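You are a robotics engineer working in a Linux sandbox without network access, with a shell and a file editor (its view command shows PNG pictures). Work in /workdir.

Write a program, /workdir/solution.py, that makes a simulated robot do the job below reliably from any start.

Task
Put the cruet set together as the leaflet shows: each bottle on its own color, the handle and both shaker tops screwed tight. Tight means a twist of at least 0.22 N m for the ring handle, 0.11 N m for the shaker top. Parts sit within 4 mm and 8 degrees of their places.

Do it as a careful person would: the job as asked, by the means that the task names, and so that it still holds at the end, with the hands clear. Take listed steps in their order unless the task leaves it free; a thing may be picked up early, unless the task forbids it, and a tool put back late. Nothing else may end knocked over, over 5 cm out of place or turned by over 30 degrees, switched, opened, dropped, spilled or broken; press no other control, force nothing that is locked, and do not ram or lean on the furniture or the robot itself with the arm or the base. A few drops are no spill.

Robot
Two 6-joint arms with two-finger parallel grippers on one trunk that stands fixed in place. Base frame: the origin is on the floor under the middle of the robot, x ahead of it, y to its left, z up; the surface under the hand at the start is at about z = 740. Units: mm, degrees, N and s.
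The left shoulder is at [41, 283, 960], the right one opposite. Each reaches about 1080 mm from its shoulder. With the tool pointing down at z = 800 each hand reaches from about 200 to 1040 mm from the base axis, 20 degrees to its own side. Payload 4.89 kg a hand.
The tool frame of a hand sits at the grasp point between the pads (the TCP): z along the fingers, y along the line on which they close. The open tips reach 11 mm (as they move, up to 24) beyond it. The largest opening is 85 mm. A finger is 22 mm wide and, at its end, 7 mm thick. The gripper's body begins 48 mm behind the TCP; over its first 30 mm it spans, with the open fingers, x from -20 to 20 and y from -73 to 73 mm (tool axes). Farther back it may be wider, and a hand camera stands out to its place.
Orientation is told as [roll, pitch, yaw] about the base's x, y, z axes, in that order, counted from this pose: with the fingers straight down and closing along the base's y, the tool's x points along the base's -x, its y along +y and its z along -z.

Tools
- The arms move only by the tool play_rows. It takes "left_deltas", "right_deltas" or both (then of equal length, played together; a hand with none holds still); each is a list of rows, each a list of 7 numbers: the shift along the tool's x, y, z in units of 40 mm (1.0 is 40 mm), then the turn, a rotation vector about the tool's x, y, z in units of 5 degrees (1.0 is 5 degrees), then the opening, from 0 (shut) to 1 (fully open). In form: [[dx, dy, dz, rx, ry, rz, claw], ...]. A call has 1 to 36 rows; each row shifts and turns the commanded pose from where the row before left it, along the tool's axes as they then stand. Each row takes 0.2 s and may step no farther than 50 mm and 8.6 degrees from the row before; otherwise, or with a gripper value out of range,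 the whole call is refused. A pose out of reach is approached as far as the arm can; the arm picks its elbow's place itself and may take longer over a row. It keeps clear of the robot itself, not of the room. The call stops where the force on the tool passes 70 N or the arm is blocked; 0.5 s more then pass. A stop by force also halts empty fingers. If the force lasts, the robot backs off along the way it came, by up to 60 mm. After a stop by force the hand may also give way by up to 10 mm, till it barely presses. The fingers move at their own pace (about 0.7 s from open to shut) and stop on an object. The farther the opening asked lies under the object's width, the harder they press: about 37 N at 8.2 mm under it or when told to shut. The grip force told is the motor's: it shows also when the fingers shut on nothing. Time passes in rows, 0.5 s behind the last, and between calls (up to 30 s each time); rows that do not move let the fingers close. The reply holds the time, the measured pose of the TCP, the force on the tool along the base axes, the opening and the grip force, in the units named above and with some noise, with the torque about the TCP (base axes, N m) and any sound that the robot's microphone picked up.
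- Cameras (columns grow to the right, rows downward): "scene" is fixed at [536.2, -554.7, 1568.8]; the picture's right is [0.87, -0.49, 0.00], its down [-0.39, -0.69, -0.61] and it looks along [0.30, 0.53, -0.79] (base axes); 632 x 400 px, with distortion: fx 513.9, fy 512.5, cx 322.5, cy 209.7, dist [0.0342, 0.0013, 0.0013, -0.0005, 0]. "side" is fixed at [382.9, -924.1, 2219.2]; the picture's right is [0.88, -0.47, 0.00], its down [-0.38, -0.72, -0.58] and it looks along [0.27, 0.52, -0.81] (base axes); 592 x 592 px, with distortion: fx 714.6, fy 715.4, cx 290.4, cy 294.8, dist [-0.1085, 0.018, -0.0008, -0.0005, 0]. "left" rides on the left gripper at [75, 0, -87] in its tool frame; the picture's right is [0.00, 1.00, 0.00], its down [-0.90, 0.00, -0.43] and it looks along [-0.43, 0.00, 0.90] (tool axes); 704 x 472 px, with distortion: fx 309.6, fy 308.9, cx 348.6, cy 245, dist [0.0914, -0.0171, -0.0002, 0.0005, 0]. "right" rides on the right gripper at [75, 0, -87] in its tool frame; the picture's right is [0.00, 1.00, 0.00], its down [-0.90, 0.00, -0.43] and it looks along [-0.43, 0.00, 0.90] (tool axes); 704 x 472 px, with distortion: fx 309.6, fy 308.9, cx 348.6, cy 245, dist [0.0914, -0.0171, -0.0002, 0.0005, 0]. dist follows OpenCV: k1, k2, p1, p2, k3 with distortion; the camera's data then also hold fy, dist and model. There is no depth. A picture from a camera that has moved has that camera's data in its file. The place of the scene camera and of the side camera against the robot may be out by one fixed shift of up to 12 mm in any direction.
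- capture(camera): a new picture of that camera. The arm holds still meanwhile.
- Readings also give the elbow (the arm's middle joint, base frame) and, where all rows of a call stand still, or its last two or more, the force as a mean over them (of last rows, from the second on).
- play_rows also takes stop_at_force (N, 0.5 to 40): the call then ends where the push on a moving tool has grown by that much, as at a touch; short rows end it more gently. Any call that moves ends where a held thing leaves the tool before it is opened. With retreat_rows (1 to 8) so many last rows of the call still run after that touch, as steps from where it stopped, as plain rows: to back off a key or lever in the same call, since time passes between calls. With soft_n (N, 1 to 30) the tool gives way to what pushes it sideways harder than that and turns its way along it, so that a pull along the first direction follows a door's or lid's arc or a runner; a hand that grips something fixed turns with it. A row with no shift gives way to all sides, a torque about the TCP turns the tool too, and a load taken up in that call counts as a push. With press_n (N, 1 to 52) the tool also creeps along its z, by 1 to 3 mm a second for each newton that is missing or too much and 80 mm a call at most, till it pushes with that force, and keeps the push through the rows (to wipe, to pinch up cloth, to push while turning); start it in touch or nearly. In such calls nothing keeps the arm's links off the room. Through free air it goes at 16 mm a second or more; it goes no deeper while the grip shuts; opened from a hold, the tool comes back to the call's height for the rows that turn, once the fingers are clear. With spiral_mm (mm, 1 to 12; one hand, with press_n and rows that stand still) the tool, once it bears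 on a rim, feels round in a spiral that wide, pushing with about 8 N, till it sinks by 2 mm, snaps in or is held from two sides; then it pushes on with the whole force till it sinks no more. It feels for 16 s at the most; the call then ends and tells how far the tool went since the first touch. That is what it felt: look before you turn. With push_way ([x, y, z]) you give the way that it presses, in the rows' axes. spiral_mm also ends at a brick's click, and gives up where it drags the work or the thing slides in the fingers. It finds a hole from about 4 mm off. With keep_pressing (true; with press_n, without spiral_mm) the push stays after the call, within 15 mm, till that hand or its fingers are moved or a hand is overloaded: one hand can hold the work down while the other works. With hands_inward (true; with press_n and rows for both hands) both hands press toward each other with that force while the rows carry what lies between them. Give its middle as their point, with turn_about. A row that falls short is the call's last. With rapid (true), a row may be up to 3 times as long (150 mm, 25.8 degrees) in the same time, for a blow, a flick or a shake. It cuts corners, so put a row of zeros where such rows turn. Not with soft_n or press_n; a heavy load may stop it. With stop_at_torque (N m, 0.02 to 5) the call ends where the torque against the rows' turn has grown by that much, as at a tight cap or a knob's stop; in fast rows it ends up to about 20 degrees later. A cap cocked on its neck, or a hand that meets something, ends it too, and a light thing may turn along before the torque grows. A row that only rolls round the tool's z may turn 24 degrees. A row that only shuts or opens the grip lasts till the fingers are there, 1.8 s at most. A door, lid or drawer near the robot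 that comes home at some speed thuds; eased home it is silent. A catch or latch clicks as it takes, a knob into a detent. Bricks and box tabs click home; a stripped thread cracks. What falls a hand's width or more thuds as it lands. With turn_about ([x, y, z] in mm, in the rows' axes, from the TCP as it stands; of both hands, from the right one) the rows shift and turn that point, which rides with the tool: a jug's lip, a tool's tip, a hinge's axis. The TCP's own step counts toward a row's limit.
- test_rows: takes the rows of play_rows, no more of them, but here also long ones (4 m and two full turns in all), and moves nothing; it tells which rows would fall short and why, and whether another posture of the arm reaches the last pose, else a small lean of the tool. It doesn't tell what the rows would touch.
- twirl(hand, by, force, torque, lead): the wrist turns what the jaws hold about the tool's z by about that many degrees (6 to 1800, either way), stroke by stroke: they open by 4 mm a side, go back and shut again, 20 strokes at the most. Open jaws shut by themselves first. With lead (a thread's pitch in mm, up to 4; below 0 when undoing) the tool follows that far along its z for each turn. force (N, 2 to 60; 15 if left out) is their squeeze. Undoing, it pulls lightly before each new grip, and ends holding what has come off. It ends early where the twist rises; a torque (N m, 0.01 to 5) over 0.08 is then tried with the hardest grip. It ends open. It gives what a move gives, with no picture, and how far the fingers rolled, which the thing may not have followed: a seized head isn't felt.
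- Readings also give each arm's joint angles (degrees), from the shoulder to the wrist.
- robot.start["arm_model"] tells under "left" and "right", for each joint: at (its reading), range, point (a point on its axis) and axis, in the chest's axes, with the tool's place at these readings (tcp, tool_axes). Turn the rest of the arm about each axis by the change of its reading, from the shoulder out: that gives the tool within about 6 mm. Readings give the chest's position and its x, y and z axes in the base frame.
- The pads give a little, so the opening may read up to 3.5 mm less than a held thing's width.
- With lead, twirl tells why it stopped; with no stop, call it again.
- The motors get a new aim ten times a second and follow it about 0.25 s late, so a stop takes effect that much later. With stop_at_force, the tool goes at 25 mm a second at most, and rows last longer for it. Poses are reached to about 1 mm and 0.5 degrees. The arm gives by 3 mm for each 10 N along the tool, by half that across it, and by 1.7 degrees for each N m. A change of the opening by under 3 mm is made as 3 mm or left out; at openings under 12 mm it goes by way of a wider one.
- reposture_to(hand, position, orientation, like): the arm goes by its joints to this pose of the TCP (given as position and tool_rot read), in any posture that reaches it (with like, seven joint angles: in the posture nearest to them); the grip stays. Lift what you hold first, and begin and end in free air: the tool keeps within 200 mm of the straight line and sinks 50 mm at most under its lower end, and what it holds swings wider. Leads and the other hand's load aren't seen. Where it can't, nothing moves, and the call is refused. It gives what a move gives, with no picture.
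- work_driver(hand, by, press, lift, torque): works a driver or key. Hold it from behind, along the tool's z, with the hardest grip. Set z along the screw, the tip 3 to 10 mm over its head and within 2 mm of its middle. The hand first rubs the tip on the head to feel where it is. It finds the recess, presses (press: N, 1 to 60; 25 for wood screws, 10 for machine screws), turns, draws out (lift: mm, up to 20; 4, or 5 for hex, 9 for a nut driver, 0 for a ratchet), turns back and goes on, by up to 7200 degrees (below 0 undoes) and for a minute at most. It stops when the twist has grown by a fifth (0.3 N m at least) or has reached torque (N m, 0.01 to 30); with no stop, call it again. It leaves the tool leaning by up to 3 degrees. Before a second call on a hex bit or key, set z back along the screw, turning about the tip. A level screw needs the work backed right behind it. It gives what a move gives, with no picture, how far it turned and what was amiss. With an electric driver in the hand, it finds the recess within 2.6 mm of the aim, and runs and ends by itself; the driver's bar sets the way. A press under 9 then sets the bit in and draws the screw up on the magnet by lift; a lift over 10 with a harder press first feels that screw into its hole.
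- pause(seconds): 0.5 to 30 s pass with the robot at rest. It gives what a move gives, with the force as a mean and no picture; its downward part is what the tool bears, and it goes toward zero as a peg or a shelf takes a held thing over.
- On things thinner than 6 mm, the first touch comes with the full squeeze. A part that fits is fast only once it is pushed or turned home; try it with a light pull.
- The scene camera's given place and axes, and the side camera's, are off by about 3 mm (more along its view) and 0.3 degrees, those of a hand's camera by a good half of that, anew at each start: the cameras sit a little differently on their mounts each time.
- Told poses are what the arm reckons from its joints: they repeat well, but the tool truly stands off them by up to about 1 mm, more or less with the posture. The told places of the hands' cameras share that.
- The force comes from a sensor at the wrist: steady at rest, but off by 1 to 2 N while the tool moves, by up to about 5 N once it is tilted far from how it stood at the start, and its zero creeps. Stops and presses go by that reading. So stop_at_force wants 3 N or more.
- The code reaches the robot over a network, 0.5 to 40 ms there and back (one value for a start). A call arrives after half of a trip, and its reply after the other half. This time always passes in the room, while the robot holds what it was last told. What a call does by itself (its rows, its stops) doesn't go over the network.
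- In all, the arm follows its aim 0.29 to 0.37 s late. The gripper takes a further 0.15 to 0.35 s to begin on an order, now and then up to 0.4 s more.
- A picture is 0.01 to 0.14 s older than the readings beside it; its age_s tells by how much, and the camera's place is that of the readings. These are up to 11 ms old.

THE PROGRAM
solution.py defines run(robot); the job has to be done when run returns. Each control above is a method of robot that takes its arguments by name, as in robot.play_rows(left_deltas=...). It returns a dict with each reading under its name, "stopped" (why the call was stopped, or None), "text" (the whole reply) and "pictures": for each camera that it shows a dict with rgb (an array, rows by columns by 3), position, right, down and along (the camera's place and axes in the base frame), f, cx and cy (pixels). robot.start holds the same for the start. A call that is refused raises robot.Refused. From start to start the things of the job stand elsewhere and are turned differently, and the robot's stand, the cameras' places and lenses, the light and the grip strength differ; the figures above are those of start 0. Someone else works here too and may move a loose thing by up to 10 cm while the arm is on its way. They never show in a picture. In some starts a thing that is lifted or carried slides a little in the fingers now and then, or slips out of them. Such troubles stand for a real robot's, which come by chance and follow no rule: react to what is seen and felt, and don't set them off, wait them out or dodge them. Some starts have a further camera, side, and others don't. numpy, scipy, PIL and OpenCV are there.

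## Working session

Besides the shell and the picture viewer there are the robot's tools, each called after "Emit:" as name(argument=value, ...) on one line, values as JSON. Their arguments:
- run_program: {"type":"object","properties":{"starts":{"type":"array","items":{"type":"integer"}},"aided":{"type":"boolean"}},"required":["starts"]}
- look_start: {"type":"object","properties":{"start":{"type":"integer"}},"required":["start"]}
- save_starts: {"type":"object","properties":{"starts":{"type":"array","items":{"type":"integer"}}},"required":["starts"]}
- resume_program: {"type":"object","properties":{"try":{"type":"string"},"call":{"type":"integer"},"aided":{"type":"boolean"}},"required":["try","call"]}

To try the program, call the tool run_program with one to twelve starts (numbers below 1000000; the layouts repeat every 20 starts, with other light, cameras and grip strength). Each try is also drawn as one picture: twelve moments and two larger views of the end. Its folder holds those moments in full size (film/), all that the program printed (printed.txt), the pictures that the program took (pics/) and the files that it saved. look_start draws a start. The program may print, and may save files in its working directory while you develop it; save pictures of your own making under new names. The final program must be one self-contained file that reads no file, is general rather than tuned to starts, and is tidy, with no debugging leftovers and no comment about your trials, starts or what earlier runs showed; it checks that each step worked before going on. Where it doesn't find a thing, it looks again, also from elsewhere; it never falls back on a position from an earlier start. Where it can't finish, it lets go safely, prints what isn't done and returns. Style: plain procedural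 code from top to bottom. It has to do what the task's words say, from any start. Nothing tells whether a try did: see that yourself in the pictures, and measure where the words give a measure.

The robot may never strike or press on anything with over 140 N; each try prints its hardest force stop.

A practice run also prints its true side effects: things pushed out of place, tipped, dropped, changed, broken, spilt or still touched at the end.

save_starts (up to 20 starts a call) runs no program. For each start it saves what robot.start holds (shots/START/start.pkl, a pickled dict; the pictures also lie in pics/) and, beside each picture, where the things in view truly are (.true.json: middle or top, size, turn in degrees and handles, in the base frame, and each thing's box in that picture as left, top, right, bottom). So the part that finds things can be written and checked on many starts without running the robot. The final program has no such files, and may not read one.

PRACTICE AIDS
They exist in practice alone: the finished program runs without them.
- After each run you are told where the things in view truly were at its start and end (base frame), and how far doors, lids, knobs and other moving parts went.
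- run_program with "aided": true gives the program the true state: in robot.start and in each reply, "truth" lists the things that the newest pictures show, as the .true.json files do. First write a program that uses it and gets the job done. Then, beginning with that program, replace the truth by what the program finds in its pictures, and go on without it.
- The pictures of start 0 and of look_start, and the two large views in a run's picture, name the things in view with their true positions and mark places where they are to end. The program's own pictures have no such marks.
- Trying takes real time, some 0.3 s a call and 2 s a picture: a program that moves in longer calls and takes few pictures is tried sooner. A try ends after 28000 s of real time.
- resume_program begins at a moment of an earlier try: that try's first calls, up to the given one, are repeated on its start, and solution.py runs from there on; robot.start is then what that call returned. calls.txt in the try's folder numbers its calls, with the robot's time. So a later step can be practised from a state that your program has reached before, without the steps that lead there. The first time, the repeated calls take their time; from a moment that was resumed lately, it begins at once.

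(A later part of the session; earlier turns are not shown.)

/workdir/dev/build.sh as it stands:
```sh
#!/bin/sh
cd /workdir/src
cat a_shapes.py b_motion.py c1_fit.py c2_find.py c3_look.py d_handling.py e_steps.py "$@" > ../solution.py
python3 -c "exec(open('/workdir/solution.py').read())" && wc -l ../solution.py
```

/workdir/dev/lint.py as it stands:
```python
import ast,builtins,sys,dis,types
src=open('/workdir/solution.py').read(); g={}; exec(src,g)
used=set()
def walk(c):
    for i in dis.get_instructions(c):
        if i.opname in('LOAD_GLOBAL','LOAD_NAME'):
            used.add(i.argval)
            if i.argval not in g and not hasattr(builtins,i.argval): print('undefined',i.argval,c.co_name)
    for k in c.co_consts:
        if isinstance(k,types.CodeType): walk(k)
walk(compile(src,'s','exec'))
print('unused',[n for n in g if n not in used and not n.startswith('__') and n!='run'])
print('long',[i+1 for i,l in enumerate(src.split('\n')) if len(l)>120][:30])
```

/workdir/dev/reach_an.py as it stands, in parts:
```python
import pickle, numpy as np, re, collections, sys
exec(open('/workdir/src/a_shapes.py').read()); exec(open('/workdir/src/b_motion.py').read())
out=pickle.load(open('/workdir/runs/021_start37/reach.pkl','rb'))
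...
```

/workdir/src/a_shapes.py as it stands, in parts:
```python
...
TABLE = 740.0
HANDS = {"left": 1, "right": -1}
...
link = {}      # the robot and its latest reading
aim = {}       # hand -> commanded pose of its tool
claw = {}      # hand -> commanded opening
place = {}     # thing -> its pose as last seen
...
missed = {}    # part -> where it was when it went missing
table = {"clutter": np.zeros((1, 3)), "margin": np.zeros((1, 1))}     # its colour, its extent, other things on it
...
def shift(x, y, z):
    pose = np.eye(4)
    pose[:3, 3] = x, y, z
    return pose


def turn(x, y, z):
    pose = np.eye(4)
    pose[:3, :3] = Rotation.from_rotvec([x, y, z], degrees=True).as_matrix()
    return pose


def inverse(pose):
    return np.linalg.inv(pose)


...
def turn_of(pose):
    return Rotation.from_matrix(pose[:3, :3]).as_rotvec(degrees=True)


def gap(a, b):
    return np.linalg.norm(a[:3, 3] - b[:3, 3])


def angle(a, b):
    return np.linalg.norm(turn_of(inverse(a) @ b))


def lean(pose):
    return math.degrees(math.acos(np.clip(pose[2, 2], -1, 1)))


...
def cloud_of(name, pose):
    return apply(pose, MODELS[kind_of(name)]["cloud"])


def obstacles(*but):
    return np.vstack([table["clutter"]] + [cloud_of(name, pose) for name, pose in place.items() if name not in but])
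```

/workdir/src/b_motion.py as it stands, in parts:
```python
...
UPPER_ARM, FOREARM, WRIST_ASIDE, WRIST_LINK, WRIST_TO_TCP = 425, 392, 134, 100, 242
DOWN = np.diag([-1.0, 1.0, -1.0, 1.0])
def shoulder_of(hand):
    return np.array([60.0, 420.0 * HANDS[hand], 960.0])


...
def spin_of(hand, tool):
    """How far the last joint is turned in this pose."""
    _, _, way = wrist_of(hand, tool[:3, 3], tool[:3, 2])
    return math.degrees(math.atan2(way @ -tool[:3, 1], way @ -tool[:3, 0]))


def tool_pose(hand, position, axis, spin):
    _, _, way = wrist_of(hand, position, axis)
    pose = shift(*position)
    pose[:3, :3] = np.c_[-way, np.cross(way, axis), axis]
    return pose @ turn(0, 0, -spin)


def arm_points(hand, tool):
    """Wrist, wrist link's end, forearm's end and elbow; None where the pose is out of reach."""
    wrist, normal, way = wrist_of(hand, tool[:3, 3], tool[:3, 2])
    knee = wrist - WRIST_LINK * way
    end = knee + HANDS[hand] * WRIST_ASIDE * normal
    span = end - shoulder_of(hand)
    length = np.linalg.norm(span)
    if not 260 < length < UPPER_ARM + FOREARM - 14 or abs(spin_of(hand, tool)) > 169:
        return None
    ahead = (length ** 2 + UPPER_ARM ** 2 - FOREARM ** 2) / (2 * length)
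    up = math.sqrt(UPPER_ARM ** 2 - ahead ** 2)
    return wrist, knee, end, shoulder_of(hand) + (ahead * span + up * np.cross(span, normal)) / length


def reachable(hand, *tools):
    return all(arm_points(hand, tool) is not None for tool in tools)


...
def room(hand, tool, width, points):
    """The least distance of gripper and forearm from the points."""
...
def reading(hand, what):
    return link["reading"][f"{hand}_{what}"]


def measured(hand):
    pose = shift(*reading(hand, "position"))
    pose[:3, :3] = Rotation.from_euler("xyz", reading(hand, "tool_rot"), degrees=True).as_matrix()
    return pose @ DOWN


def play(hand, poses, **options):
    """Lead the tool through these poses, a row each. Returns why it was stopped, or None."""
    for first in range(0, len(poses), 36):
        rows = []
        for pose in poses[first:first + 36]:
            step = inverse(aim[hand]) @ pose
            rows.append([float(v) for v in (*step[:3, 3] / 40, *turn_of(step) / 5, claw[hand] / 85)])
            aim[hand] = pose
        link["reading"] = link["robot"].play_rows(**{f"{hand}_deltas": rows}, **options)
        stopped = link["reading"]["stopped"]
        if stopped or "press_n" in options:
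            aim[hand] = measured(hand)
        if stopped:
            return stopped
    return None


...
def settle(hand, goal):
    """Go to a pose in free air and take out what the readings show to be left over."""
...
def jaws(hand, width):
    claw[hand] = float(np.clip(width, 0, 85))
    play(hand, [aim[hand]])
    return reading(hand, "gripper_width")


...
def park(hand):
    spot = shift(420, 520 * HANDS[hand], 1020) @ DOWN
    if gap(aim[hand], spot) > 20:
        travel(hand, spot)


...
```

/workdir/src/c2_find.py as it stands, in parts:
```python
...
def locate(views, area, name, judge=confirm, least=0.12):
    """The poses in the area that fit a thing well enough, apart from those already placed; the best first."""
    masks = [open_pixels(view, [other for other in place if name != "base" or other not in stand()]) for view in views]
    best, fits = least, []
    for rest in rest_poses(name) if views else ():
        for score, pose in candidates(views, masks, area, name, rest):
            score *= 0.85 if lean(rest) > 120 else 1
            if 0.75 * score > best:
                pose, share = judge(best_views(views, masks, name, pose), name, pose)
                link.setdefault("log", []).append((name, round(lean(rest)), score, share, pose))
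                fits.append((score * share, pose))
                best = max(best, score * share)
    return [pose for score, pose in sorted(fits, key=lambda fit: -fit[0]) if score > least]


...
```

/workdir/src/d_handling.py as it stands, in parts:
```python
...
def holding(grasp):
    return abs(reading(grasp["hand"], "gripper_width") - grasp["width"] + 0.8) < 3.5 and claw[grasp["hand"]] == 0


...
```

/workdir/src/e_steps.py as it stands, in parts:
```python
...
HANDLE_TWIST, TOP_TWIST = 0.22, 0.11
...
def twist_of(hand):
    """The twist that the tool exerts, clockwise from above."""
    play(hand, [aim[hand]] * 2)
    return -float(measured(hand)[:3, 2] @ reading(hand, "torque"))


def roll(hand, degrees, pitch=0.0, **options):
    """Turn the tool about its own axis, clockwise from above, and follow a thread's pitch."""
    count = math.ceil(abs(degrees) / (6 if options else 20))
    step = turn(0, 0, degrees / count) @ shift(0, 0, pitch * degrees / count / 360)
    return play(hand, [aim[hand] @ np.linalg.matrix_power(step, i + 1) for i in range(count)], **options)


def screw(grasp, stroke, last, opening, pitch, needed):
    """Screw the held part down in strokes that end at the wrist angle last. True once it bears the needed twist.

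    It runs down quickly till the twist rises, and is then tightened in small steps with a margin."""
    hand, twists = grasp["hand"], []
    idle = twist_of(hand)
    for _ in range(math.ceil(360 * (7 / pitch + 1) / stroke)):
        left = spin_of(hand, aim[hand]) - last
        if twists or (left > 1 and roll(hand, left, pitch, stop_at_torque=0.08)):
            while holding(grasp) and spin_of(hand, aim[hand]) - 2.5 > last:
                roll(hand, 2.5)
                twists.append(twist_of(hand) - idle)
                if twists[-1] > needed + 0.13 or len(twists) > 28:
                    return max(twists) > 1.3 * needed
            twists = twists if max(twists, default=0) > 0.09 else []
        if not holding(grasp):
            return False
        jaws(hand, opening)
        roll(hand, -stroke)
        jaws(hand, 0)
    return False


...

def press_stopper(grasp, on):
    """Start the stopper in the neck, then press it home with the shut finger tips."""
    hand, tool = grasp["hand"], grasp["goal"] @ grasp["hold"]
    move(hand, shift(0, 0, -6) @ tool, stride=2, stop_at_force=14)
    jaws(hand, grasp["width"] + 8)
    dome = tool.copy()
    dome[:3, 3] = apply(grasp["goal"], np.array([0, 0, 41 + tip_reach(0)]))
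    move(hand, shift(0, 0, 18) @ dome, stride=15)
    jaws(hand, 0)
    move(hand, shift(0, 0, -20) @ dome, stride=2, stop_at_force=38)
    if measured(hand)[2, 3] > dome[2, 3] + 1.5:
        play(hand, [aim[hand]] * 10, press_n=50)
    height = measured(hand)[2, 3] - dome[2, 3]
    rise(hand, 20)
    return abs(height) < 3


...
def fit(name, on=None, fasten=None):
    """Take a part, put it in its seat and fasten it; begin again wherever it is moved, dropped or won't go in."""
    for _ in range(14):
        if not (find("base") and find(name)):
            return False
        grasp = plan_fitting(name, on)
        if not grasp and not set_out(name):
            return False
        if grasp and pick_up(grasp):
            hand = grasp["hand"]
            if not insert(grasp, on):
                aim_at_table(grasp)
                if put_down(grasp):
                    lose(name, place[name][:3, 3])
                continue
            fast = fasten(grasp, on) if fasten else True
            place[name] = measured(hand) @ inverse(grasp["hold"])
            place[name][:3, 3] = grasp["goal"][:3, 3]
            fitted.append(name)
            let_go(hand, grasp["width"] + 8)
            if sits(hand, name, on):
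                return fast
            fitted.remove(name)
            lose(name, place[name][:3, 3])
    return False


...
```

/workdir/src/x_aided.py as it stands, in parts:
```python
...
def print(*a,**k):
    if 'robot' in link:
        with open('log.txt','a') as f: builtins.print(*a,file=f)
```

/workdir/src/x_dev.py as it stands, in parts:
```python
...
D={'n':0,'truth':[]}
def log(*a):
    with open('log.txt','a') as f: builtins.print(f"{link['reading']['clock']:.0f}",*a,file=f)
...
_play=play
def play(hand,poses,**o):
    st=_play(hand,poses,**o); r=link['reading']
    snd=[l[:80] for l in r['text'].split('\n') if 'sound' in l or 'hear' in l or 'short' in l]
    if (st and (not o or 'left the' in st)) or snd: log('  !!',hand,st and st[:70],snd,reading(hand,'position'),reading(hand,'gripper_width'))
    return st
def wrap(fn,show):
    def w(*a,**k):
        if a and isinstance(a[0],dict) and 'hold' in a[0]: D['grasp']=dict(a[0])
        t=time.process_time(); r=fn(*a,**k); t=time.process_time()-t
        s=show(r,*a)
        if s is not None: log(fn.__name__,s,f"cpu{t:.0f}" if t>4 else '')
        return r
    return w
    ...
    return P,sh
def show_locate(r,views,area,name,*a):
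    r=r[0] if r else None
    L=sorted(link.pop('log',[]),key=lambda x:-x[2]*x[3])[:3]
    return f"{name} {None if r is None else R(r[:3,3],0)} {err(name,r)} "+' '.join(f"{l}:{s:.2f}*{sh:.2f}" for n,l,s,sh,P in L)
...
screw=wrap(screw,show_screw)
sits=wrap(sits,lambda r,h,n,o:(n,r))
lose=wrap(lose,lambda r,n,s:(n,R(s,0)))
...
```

```bash
cd /workdir; grep -h '^[0-9]* screw' runs/020_*/log.txt runs/019_*/log.txt runs/018_*/log.txt | sed 's/^[0-9]* //' | cut -c1-330 | sort | head -90
```

```text
screw ('handle', False, 'stroke', 180.0, [-0.02, 0.06, 0.05, 0.06, 0.06, 0.06, 0.05, 0.07, 0.08, 0.08, 0.06, 0.06, 0.04, 0.06, 0.07, 0.05, 0.04, 0.06, 0.01, 0.04, 0.05, 0.02, 0.04, 0.04, 0.05, 0.05, 0.06, 0.03, 0.03, 0.05]) 
screw ('handle', False, 'stroke', 180.0, [-0.03, 0.02, 0.03, 0.04, 0.03, 0.05, 0.03, 0.03, 0.05, 0.03, 0.05, 0.04, 0.04, 0.06, 0.03, 0.03, 0.08, 0.05, 0.05, 0.07, -0.0, 0.03, 0.04, 0.01, 0.03, 0.04, 0.05, 0.01, 0.02, 0.04]) 
screw ('handle', False, 'stroke', 180.0, [0.01, 0.03, 0.06, 0.03, 0.02, 0.04, 0.03, 0.01, 0.03, 0.04, 0.04, 0.02, -0.0, 0.03, 0.02, 0.03, 0.04, 0.05, 0.03, -0.0, 0.05, 0.04, 0.02, 0.04, 0.02, 0.06, 0.04, 0.02, 0.02, 0.02]) 
screw ('handle', True, 'stroke', 180.0, [-0.0, 0.07, 0.09, 0.14, 0.19, 0.24, 0.3, 0.38]) 
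screw ('handle', True, 'stroke', 180.0, [-0.0, 0.09, 0.1, 0.13, 0.19, 0.21, 0.27, 0.34, 0.39]) 
screw ('handle', True, 'stroke', 180.0, [-0.01, 0.06, 0.11, 0.16, 0.24, 0.27, 0.35]) 
screw ('handle', True, 'stroke', 180.0, [-0.01, 0.11, 0.19, 0.28, 0.35]) 
screw ('handle', True, 'stroke', 180.0, [-0.01, 0.12, 0.19, 0.29, 0.35]) 
screw ('handle', True, 'stroke', 180.0, [-0.01, 0.17, 0.23, 0.29, 0.35]) 
screw ('handle', True, 'stroke', 180.0, [-0.02, 0.09, 0.13, 0.16, 0.22, 0.27, 0.35]) 
screw ('handle', True, 'stroke', 180.0, [-0.03, 0.08, 0.06, 0.12, 0.18, 0.25, 0.3, 0.37]) 
screw ('handle', True, 'stroke', 180.0, [0.0, 0.04, 0.09, 0.12, 0.14, 0.2, 0.25, 0.31, 0.38]) 
screw ('handle', True, 'stroke', 180.0, [0.0, 0.06, 0.08, 0.11, 0.15, 0.2, 0.25, 0.32, 0.38]) 
screw ('handle', True, 'stroke', 180.0, [0.0, 0.1, 0.12, 0.17, 0.23, 0.27, 0.34, 0.41]) 
screw ('handle', True, 'stroke', 180.0, [0.0, 0.12, 0.19, 0.3, 0.37]) 
screw ('handle', True, 'stroke', 180.0, [0.01, 0.07, 0.08, 0.12, 0.17, 0.2, 0.26, 0.34, 0.4]) 
screw ('handle', True, 'stroke', 180.0, [0.01, 0.1, 0.13, 0.17, 0.25, 0.3, 0.33, 0.37]) 
screw ('handle', True, 'stroke', 180.0, [0.01, 0.15, 0.2, 0.28, 0.39]) 
screw ('handle', True, 'stroke', 180.0, [0.02, 0.08, 0.12, 0.15, 0.21, 0.25, 0.33, 0.39]) 
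screw ('handle', True, 'stroke', 180.0, [0.02, 0.08, 0.13, 0.17, 0.2, 0.24, 0.32, 0.38]) 
screw ('handle', True, 'stroke', 180.0, [0.02, 0.19, 0.24, 0.32, 0.4]) 
screw ('handle', True, 'stroke', 180.0, [0.03, 0.16, 0.22, 0.32, 0.39]) 
screw ('handle', True, 'stroke', 180.0, [0.04, 0.1, 0.11, 0.16, 0.22, 0.25, 0.3, 0.38, 0.41]) 
screw ('handle', True, 'stroke', 180.0, [0.04, 0.1, 0.14, 0.16, 0.22, 0.24, 0.31, 0.41]) 
screw ('handle', True, 'stroke', 180.0, [0.04, 0.16, 0.25, 0.31, 0.36, 0.48]) 
screw ('handle', True, 'stroke', 180.0, [0.05, 0.08, 0.1, 0.15, 0.17, 0.24, 0.3, 0.37, 0.39, 0.49]) 
screw ('handle', True, 'stroke', 180.0, [0.05, 0.18, 0.28, 0.33, 0.42]) 
screw ('top1', True, 'stroke', 75.0, [0.03, 0.03, 0.02, 0.16, 0.17, 0.18, 0.2, 0.18, 0.23, 0.29]) 
screw ('top1', True, 'stroke', 78.0, [-0.01, 0.0, 0.09, 0.12, 0.12, 0.16, 0.17, 0.19, 0.19, 0.18, 0.29]) 
screw ('top1', True, 'stroke', 78.0, [-0.02, 0.04, 0.1, 0.12, 0.12, 0.15, 0.16, 0.15, 0.15, 0.46]) 
screw ('top1', True, 'stroke', 78.0, [-0.02, 0.05, 0.07, 0.08, 0.11, 0.11, 0.17, 0.18, 0.16, 0.2, 0.38]) 
screw ('top1', True, 'stroke', 78.0, [0.01, -0.0, 0.06, 0.12, 0.17, 0.16, 0.18, 0.14, 0.2, 0.19, 0.22, 0.41]) 
screw ('top1', True, 'stroke', 78.0, [0.02, 0.11, 0.12, 0.16, 0.16, 0.19, 0.21, 0.2, 0.2, 0.26]) 
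screw ('top1', True, 'stroke', 81.0, [-0.01, 0.06, 0.06, 0.11, 0.14, 0.16, 0.16, 0.13, 0.14, 0.15, 0.16, 0.18, 0.17, 0.19, 0.24]) 
screw ('top1', True, 'stroke', 81.0, [0.0, -0.01, 0.03, 0.17, 0.16, 0.19, 0.21, 0.17, 0.26]) 
screw ('top1', True, 'stroke', 81.0, [0.0, -0.01, 0.13, 0.14, 0.16, 0.18, 0.19, 0.19, 0.3]) 
screw ('top1', True, 'stroke', 81.0, [0.01, 0.02, 0.13, 0.14, 0.18, 0.17, 0.19, 0.19, 0.3]) 
screw ('top1', True, 'stroke', 81.0, [0.02, 0.11, 0.12, 0.15, 0.15, 0.17, 0.19, 0.18, 0.19, 0.2, 0.22, 0.3]) 
screw ('top1', True, 'stroke', 81.0, [0.03, 0.02, 0.11, 0.08, 0.11, 0.12, 0.07, 0.1, 0.14, 0.17, 0.17, 0.17, 0.18, 0.17, 0.34]) 
screw ('top1', True, 'stroke', 81.0, [0.07, 0.04, 0.11, 0.19, 0.22, 0.2, 0.2, 0.22, 0.23, 0.29, 0.22, 0.18, 0.25, 0.33]) 
screw ('top1', True, 'stroke', 84.0, [-0.01, 0.07, 0.08, 0.11, 0.02, 0.12, 0.12, 0.17, 0.16, 0.17, 0.26]) 
screw ('top1', True, 'stroke', 84.0, [-0.03, -0.03, -0.03, -0.01, 0.16, 0.16, 0.15, 0.24]) 
screw ('top1', True, 'stroke', 84.0, [0.0, 0.0, -0.0, 0.08, 0.17, 0.17, 0.17, 0.22, 0.25]) 
screw ('top1', True, 'stroke', 84.0, [0.01, 0.11, 0.12, 0.15, 0.19, 0.18, 0.03, 0.2, 0.21, 0.17, 0.32]) 
screw ('top1', True, 'stroke', 84.0, [0.02, 0.07, 0.08, 0.13, 0.12, 0.16, 0.16, 0.17, 0.15, 0.09, 0.07, 0.15, 0.19, 0.2, 0.18, 0.31]) 
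screw ('top1', True, 'stroke', 84.0, [0.04, 0.01, 0.02, 0.19, 0.2, 0.19, 0.21, 0.29]) 
screw ('top1', True, 'stroke', 87.0, [0.0, -0.02, -0.01, 0.12, 0.14, 0.17, 0.19, 0.16, 0.19, 0.22, 0.23, 0.24, 0.31]) 
screw ('top1', True, 'stroke', 87.0, [0.01, 0.02, 0.12, 0.12, 0.11, 0.17, 0.21, 0.17, 0.23, 0.15, 0.21, 0.39]) 
screw ('top1', True, 'stroke', 90.0, [0.02, 0.01, 0.14, 0.14, 0.17, 0.21, 0.17, 0.2, 0.33]) 
screw ('top2', True, 'stroke', 72.0, [-0.0, -0.01, 0.02, 0.13, 0.16, 0.17, 0.18, 0.18, 0.19, 0.26]) 
screw ('top2', True, 'stroke', 75.0, [-0.01, 0.1, 0.12, 0.12, 0.15, 0.14, 0.19, 0.19, 0.15, 0.34]) 
screw ('top2', True, 'stroke', 75.0, [0.01, 0.01, 0.06, 0.17, 0.18, 0.2, 0.2, 0.2, 0.21, 0.31]) 
screw ('top2', True, 'stroke', 75.0, [0.01, 0.01, 0.15, 0.14, 0.18, 0.19, 0.2, 0.2, 0.31]) 
screw ('top2', True, 'stroke', 78.0, [0.01, 0.08, 0.11, 0.13, 0.13, 0.16, 0.14, 0.18, 0.2, 0.24, 0.25]) 
screw ('top2', True, 'stroke', 81.0, [-0.0, -0.01, 0.05, 0.11, 0.13, 0.18, 0.17, 0.17, 0.17, 0.25]) 
screw ('top2', True, 'stroke', 81.0, [-0.0, 0.01, 0.14, 0.14, 0.18, 0.17, 0.16, 0.18, 0.25]) 
screw ('top2', True, 'stroke', 81.0, [-0.02, -0.02, 0.11, 0.11, 0.16, 0.15, 0.16, 0.18, 0.48]) 
screw ('top2', True, 'stroke', 81.0, [-0.03, -0.04, -0.04, 0.07, 0.11, 0.09, 0.12, 0.13, 0.14, 0.13, 0.14, 0.11, 0.23]) 
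screw ('top2', True, 'stroke', 81.0, [0.0, 0.09, 0.08, 0.11, 0.14, 0.17, 0.17, 0.09, 0.18, 0.2, 0.24]) 
screw ('top2', True, 'stroke', 81.0, [0.01, 0.1, 0.14, 0.12, 0.17, 0.19, 0.19, 0.2, 0.2, 0.23, 0.18, 0.18, 0.13, 0.04, 0.14, 0.24, 0.34]) 
screw ('top2', True, 'stroke', 84.0, [-0.02, -0.01, 0.1, 0.12, 0.12, 0.15, 0.17, 0.15, 0.17, 0.24]) 
screw ('top2', True, 'stroke', 84.0, [-0.03, -0.01, 0.05, 0.12, 0.15, 0.14, 0.18, 0.16, 0.17, 0.47]) 
screw ('top2', True, 'stroke', 84.0, [0.01, -0.01, 0.1, -0.0, 0.18, 0.19, 0.18, 0.18, 0.26]) 
screw ('top2', True, 'stroke', 84.0, [0.03, 0.01, 0.07, 0.12, 0.14, 0.06, 0.15, 0.17, 0.2, 0.19, 0.19, 0.2, 0.38]) 
screw ('top2', True, 'stroke', 84.0, [0.03, 0.02, 0.13, 0.16, 0.15, 0.2, 0.22, 0.21, 0.22, 0.2, 0.19, 0.16, 0.16, 0.12, 0.13, 0.19, 0.19, 0.22, 0.29]) 
screw ('top2', True, 'stroke', 87.0, [0.02, 0.01, 0.09, 0.1, 0.13, 0.15, 0.18, 0.17, 0.18, 0.2, 0.19, 0.26, 0.33]) 
```

```bash
cd /workdir; cp -r src bak/src_021; python3 - <<'E'
import re
def sub(path, old, new):
    s=open(path).read(); assert s.count(old)==1,(path,old,s.count(old)); open(path,'w').write(s.replace(old,new))

sub('src/a_shapes.py','''def obstacles(*but):
    return np.vstack([table["clutter"]] + [cloud_of(name, pose) for name, pose in place.items() if name not in but])
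''','''def obstacles(*but):
    """Points on all things but these. While the stand is missing, it counts as being all round its last place."""
    clouds = [cloud_of(name, pose) for name, pose in place.items() if name not in but]
    if "base" in missed:
        block = np.mgrid[-190:191:19, -190:191:19, 0:161:20].reshape(3, -1).T
        clouds.append(block[np.linalg.norm(block[:, :2], axis=1) < 190] + (*missed["base"], TABLE))
    return np.vstack([table["clutter"]] + clouds)
''')

sub('src/b_motion.py','''    if not 260 < length < UPPER_ARM + FOREARM - 14 or abs(spin_of(hand, tool)) > 169:
        return None
''','''    at_other_arm = np.linalg.norm(wrist - shoulder_of(hand) * [1, -1, 1]) < 400
    if not 260 < length < UPPER_ARM + FOREARM - 14 or abs(spin_of(hand, tool)) > 169 or at_other_arm:
        return None
''')
sub('src/b_motion.py','''        stopped = link["reading"]["stopped"]
''','''        stopped = link["reading"]["stopped"] or ("fell short" if gap(measured(hand), aim[hand]) > 25 else None)
''')

s=open('src/e_steps.py').read()
a=s.index('def screw('); b=s.index('def press_stopper')
s=s[:a]+'''def centre_grip(grasp, opening):
    """If the part has slid in the fingers, grip it anew with the tool upright on the thread's axis."""
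    hand = grasp["hand"]
    tool = tool_pose(hand, np.r_[grasp["goal"][:2, 3], aim[hand][2, 3]], DOWN[:3, 2], spin_of(hand, aim[hand]))
    if gap(tool, aim[hand]) > 1 or angle(tool, aim[hand]) > 1:
        jaws(hand, opening)
        settle(hand, tool)
        jaws(hand, 0)


def screw(grasp, stroke, last, opening, pitch, needed):
    """Screw the held part down in strokes that end at the wrist angle last. True once it bears the needed twist.

    It runs down quickly till the twist rises, and is then tightened in small steps with a margin."""
    hand, strokes, twists = grasp["hand"], math.ceil(360 * (7 / pitch + 1) / stroke), []
    idle = twist_of(hand)
    while strokes and holding(grasp):
        left = spin_of(hand, aim[hand]) - last
        if left < 2.5:
            jaws(hand, opening)
            roll(hand, -stroke)
            jaws(hand, 0)
            strokes -= 1
        elif not twists:
            twists = [0.0] if roll(hand, left, pitch, stop_at_torque=0.08) else []
        else:
            roll(hand, 2.5)
            twists.append(twist_of(hand) - idle)
            if twists[-1] > 1.3 * needed + 0.1 or (len(twists) > 28 and np.median(twists) > 1.3 * needed):
                return True
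            if len(twists) > 6 and max(twists[-6:]) < 0.09:
                twists = []
    return False


def tighten_handle(grasp, on):
    centre_grip(grasp, 60)
    return screw(grasp, 180, -90, 60, 1, HANDLE_TWIST)


def tighten_top(grasp, on):
    """Screw a top tight, in strokes as long as the things round it allow."""
    hand, opening = grasp["hand"], grasp["width"] + 8
    centre_grip(grasp, opening)
    points, tool, free = obstacles(grasp["name"], on), shift(0, 0, -4) @ aim[hand], []
    for way in (1, -1):
        rolled = [tool @ turn(0, 0, way * degrees) for degrees in range(15, 46, 3)]
        clear = [reachable(hand, pose) and room(hand, pose, opening, points) > 3.5 for pose in rolled]
        free.append(12 + 3 * np.cumprod(clear).sum())
    return screw(grasp, sum(free), spin_of(hand, tool) - free[0], opening, 2, TOP_TWIST)


'''+s[b:]
open('src/e_steps.py','w').write(s)
sub('src/e_steps.py','''            place[name] = measured(hand) @ inverse(grasp["hold"])
            place[name][:3, 3] = grasp["goal"][:3, 3]
''','''            yaw = turn_of(inverse(grasp["goal"] @ grasp["hold"]) @ measured(hand))
            place[name] = grasp["goal"] @ turn(0, 0, (grasp["hold"][:3, :3] @ yaw)[2])
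''')
E
grep -h -B12 "screw ('handle', False" runs/020_start28/log.txt runs/020_start34/log.txt runs/020_start42/log.txt | cut -c1-170
```

```text
320 touch_down ('handle', 12.9, [-0.3, -0.2, 0.0]) 
326 touch_down ('handle', 13.0, [0.4, -0.5, 0.9]) 
328      look_in_hand p30 handle 0.30 d [0.5, -0.3, -1.1] [-0.2, -0.8, 0.0] err[-0.3, -3.0, -0.4] lean 1/3
328      look_at_stand p30 frame 0.45 d [-0.1, -0.3, -0.2] [0.0, 0.0, 0.1] err[-0.2, -0.4, -0.3] lean 0/0
328      look_at_stand p30 base 0.52 d [-0.4, 0.1, 0.0] [-0.0, 0.0, -0.1] err[-0.3, -0.3, 0.2] lean 0/0
334 touch_down ('handle', 11.8, [0.3, 0.0, 0.4]) 
338 touch_down ('handle', 11.7, [0.7, -0.7, 0.4]) 
344 touch_down ('handle', 11.9, [0.5, -0.8, 0.0]) 
347 touch_down ('handle', 11.6, [0.6, -0.5, 0.6]) 
353 touch_down ('handle', 11.8, [0.5, -0.1, -0.4]) 
359 touch_down ('handle', 2.7, [4.3, -1.8, -0.5]) 
359 insert ('handle', True) 
418 screw ('handle', False, 'stroke', 180.0, [-0.03, 0.02, 0.03, 0.04, 0.03, 0.05, 0.03, 0.03, 0.05, 0.03, 0.05, 0.04, 0.04, 0.06, 0.03, 0.03, 0.08, 0.05, 0.05, 0.07, -0.
--
244 touch_down ('handle', -0.9, [-0.2, 0.2, 0.3]) 
247 put_down ('handle', True, [710.0, 130.0, 740.0], 0) 
247 lose ('handle', [710.0, 130.0, 740.0]) 
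267 locate base [577.0, -140.0, 740.0] err[-0.3, -0.2, -0.0] lean 0/0 0:0.33*0.47 0:0.42*0.21 0:0.23*0.14 
292 locate handle [710.0, 130.0, 740.0] err[-0.1, -0.9, 0.0] lean 0/0 0:0.42*0.46 0:0.41*0.03 0:0.39*0.04 
300      look_at p33 handle 0.41 d [-0.2, 0.6, 0.0] [0.0, 0.0, -0.3] err[-0.3, -0.3, 0.0] lean 0/0
313 pick_up ('handle', 'left', True, 'tilt', 0, 'cost', 6.1, 'w', 7.8) 
318      look_in_hand p34 handle 0.38 d [0.2, 0.1, -1.7] [-0.5, -0.5, -0.1] err[0.3, -0.4, -1.3] lean 1/0
318      look_at_stand p34 frame 0.58 d [0.8, -0.5, 0.0] [0.0, -0.0, -0.1] err[-0.6, 0.3, -0.5] lean 0/0
318      look_at_stand p34 base 0.52 d [-0.1, -0.1, 0.0] [-0.0, 0.0, -0.0] err[0.4, -0.9, 0.0] lean 0/0
323 touch_down ('handle', 2.8, [-1.9, 2.3, -0.7]) 
323 insert ('handle', True) 
390 screw ('handle', False, 'stroke', 180.0, [-0.02, 0.06, 0.05, 0.06, 0.06, 0.06, 0.05, 0.07, 0.08, 0.08, 0.06, 0.06, 0.04, 0.06, 0.07, 0.05, 0.04, 0.06, 0.01, 0.04, 0.0
--
219 pick_up ('handle', 'left', True, 'tilt', 49, 'cost', 17.6, 'w', 24.0) 
225      look_in_hand p25 handle 0.44 d [-0.0, 0.1, 1.1] [0.1, -0.1, -0.0] err[0.6, 2.2, -0.1] lean 0/2
230 touch_down ('handle', -0.1, [1.7, -0.3, -1.3]) 
233 put_down ('handle', True, [590.0, 520.0, 740.0], 0) 
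233 set_out ('handle', True) 
239      look_at p26 handle 0.44 d [-1.3, 0.3, 0.0] [0.0, 0.0, 4.2] err[-1.3, 0.3, 0.0] lean 0/0
252 pick_up ('handle', 'left', True, 'tilt', 0, 'cost', 5.3, 'w', 7.7) 
258      look_in_hand p27 handle 0.39 d [-0.3, -0.2, -2.0] [-0.0, -0.1, 0.0] err[-0.2, 0.3, -1.8] lean 0/0
258      look_at_stand p27 frame 0.54 d [0.2, -0.3, -0.1] [-0.0, -0.0, -0.1] err[-0.4, 1.4, -0.6] lean 0/0
258      look_at_stand p27 base 0.56 d [-0.0, -0.0, 0.0] [-0.0, 0.0, 0.2] err[-0.2, 0.5, -0.2] lean 0/0
264 touch_down ('handle', 2.7, [1.1, -2.7, -1.8]) 
264 insert ('handle', True) 
363 screw ('handle', False, 'stroke', 180.0, [0.01, 0.03, 0.06, 0.03, 0.02, 0.04, 0.03, 0.01, 0.03, 0.04, 0.04, 0.02, -0.0, 0.03, 0.02, 0.03, 0.04, 0.05, 0.03, -0.0, 0.05
```

```bash
cd /workdir; python3 - <<'E'
def sub(path, old, new):
    s=open(path).read(); assert s.count(old)==1,(path,old,s.count(old)); open(path,'w').write(s.replace(old,new))
sub('src/e_steps.py','''            yaw = turn_of(inverse(grasp["goal"] @ grasp["hold"]) @ measured(hand))
            place[name] = grasp["goal"] @ turn(0, 0, (grasp["hold"][:3, :3] @ yaw)[2])
''','''            yaw = turn_of(inverse(grasp["goal"]) @ measured(hand) @ inverse(grasp["hold"]))[2]
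            place[name] = grasp["goal"] @ turn(0, 0, yaw)
''')
E
cat > src/x_short.py <<'E'


def run(robot):
    link.update(robot=robot, reading=robot.start, hand="left")
    for hand in HANDS:
        aim[hand], claw[hand] = measured(hand), 85.0
    park('right')
    def raw(rows):
        r=robot.play_rows(left_deltas=rows); print(r['left_position'],r['stopped'],[l[:150] for l in r['text'].split('\n') if 'short' in l])
    raw([[-1,0,0,0,0,0,1]]*14)
    raw([[1,0,0,0,0,0,1]]*1)
    raw([[1,0,0,0,0,0,1]]*2)
    raw([[1,0,0,0,0,0,1]]*4)
E
dev/build.sh x_short.py
```

```text
1438 ../solution.py
```

Emit:
run_program(starts=[0], aided=true)

```text
start 0: the program ran to its end; ended at 9 s after 5 calls; force stops 0; side effects: none; picture: runs/022_start0/film.png
truly, at the start (base frame, mm): cruet stand base middle [868.0, 26.0, 782.0], turned 155.0 degrees; bottle frame middle [779.0, 239.0, 750.0], turned -106.0 degrees; oil cruet middle [801.0, -121.0, 790.0], turned -145.0 degrees; cruet stopper middle [863.0, 486.0, 760.0], turned 53.0 degrees; vinegar cruet middle [927.0, -230.0, 790.0], turned 51.0 degrees; cruet stopper middle [693.0, 439.0, 760.0], turned 51.0 degrees; salt shaker middle [689.0, -225.0, 779.0], turned 149.0 degrees; pepper shaker middle [803.0, -344.0, 779.0], turned 147.0 degrees; ring handle middle [1026.0, -2.0, 749.0], turned 107.0 degrees; shaker top middle [874.0, -124.0, 751.0], turned 136.0 degrees; shaker top middle [733.0, 38.0, 751.0], turned 60.0 degrees
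truly, at the end (base frame, mm): cruet stand base middle [868.0, 26.0, 782.0], turned 155.0 degrees; bottle frame middle [779.0, 239.0, 750.0], turned -106.0 degrees; oil cruet middle [801.0, -121.0, 790.0], turned -145.0 degrees; cruet stopper middle [863.0, 486.0, 760.0], turned 53.0 degrees; vinegar cruet middle [927.0, -230.0, 790.0], turned 51.0 degrees; cruet stopper middle [693.0, 439.0, 760.0], turned 51.0 degrees; salt shaker middle [689.0, -225.0, 779.0], turned 149.0 degrees; pepper shaker middle [803.0, -344.0, 779.0], turned 147.0 degrees; ring handle middle [1026.0, -2.0, 749.0], turned 107.0 degrees; shaker top middle [874.0, -124.0, 751.0], turned 136.0 degrees; shaker top middle [733.0, 38.0, 751.0], turned 60.0 degrees
[877.0, 221.0, 1086.7] None ['left hand out of reach, approached as far as the arm can: row 10 (row 10: joint 3 at its end (1 is at the shoulder); short by 39.0 mm and 0.0 degrees)']
[836.8, 220.9, 1087.0] None []
[756.4, 221.1, 1086.0] None []
[596.3, 220.4, 1085.8] None []
```

```bash
cd /workdir; python3 - <<'E'
def sub(path, old, new):
    s=open(path).read(); assert s.count(old)==1,(path,old,s.count(old)); open(path,'w').write(s.replace(old,new))
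sub('src/b_motion.py','''        stopped = link["reading"]["stopped"] or ("fell short" if gap(measured(hand), aim[hand]) > 25 else None)
''','''        stopped = link["reading"]["stopped"] or "out of reach" in link["reading"]["text"]
''')
sub('src/b_motion.py','''a row each. Returns why it was stopped, or None."""''','''a row each. True if it was stopped or fell short."""''')
sub('src/b_motion.py','''        if stopped:
            return stopped
    return None
''','''        if stopped:
            return True
    return False
''')
sub('src/x_dev.py','''    st=_play(hand,poses,**o); r=link['reading']
''','''    st0=_play(hand,poses,**o); r=link['reading']; st=r['stopped']
''')
sub('src/x_dev.py','''reading(hand,'gripper_width'))
    return st
''','''reading(hand,'gripper_width'))
    return st0
''')
sub('src/x_dev.py','''sits=wrap(''','''_cg=centre_grip
def centre_grip(g,o):
    a=aim[g['hand']].copy(); _cg(g,o); b=aim[g['hand']]
    log('centre',g['name'],round(gap(a,b),1),round(angle(a,b),1),reading(g['hand'],'gripper_width'),reading(g['hand'],'ft_force'))
sits=wrap(''')
# debug line lives in the dev logger only
sub('src/c2_find.py','''                link.setdefault("log", []).append((name, round(lean(rest)), score, share, pose))
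''','')
sub('src/x_dev.py','''def show_locate(''','''_cand=candidates
def candidates(views,masks,area,name,rest):
    r=_cand(views,masks,area,name,rest); D['cands']=[(s*(0.85 if lean(rest)>120 else 1),p) for s,p in r]; return r
def judged(fn):
    def w(views,name,pose):
        P,sh=fn(views,name,pose)
        for s,p in D.get('cands',[]):
            if p is pose: link.setdefault('log',[]).append((name,round(lean(p)),s,sh,P))
        return P,sh
    return w
confirm=judged(confirm); confirm_closely=judged(confirm_closely); locate.__defaults__=(confirm,0.12)
def show_locate(''')
E
dev/build.sh && python3 dev/lint.py
```

```text
1424 ../solution.py
unused []
long []
```

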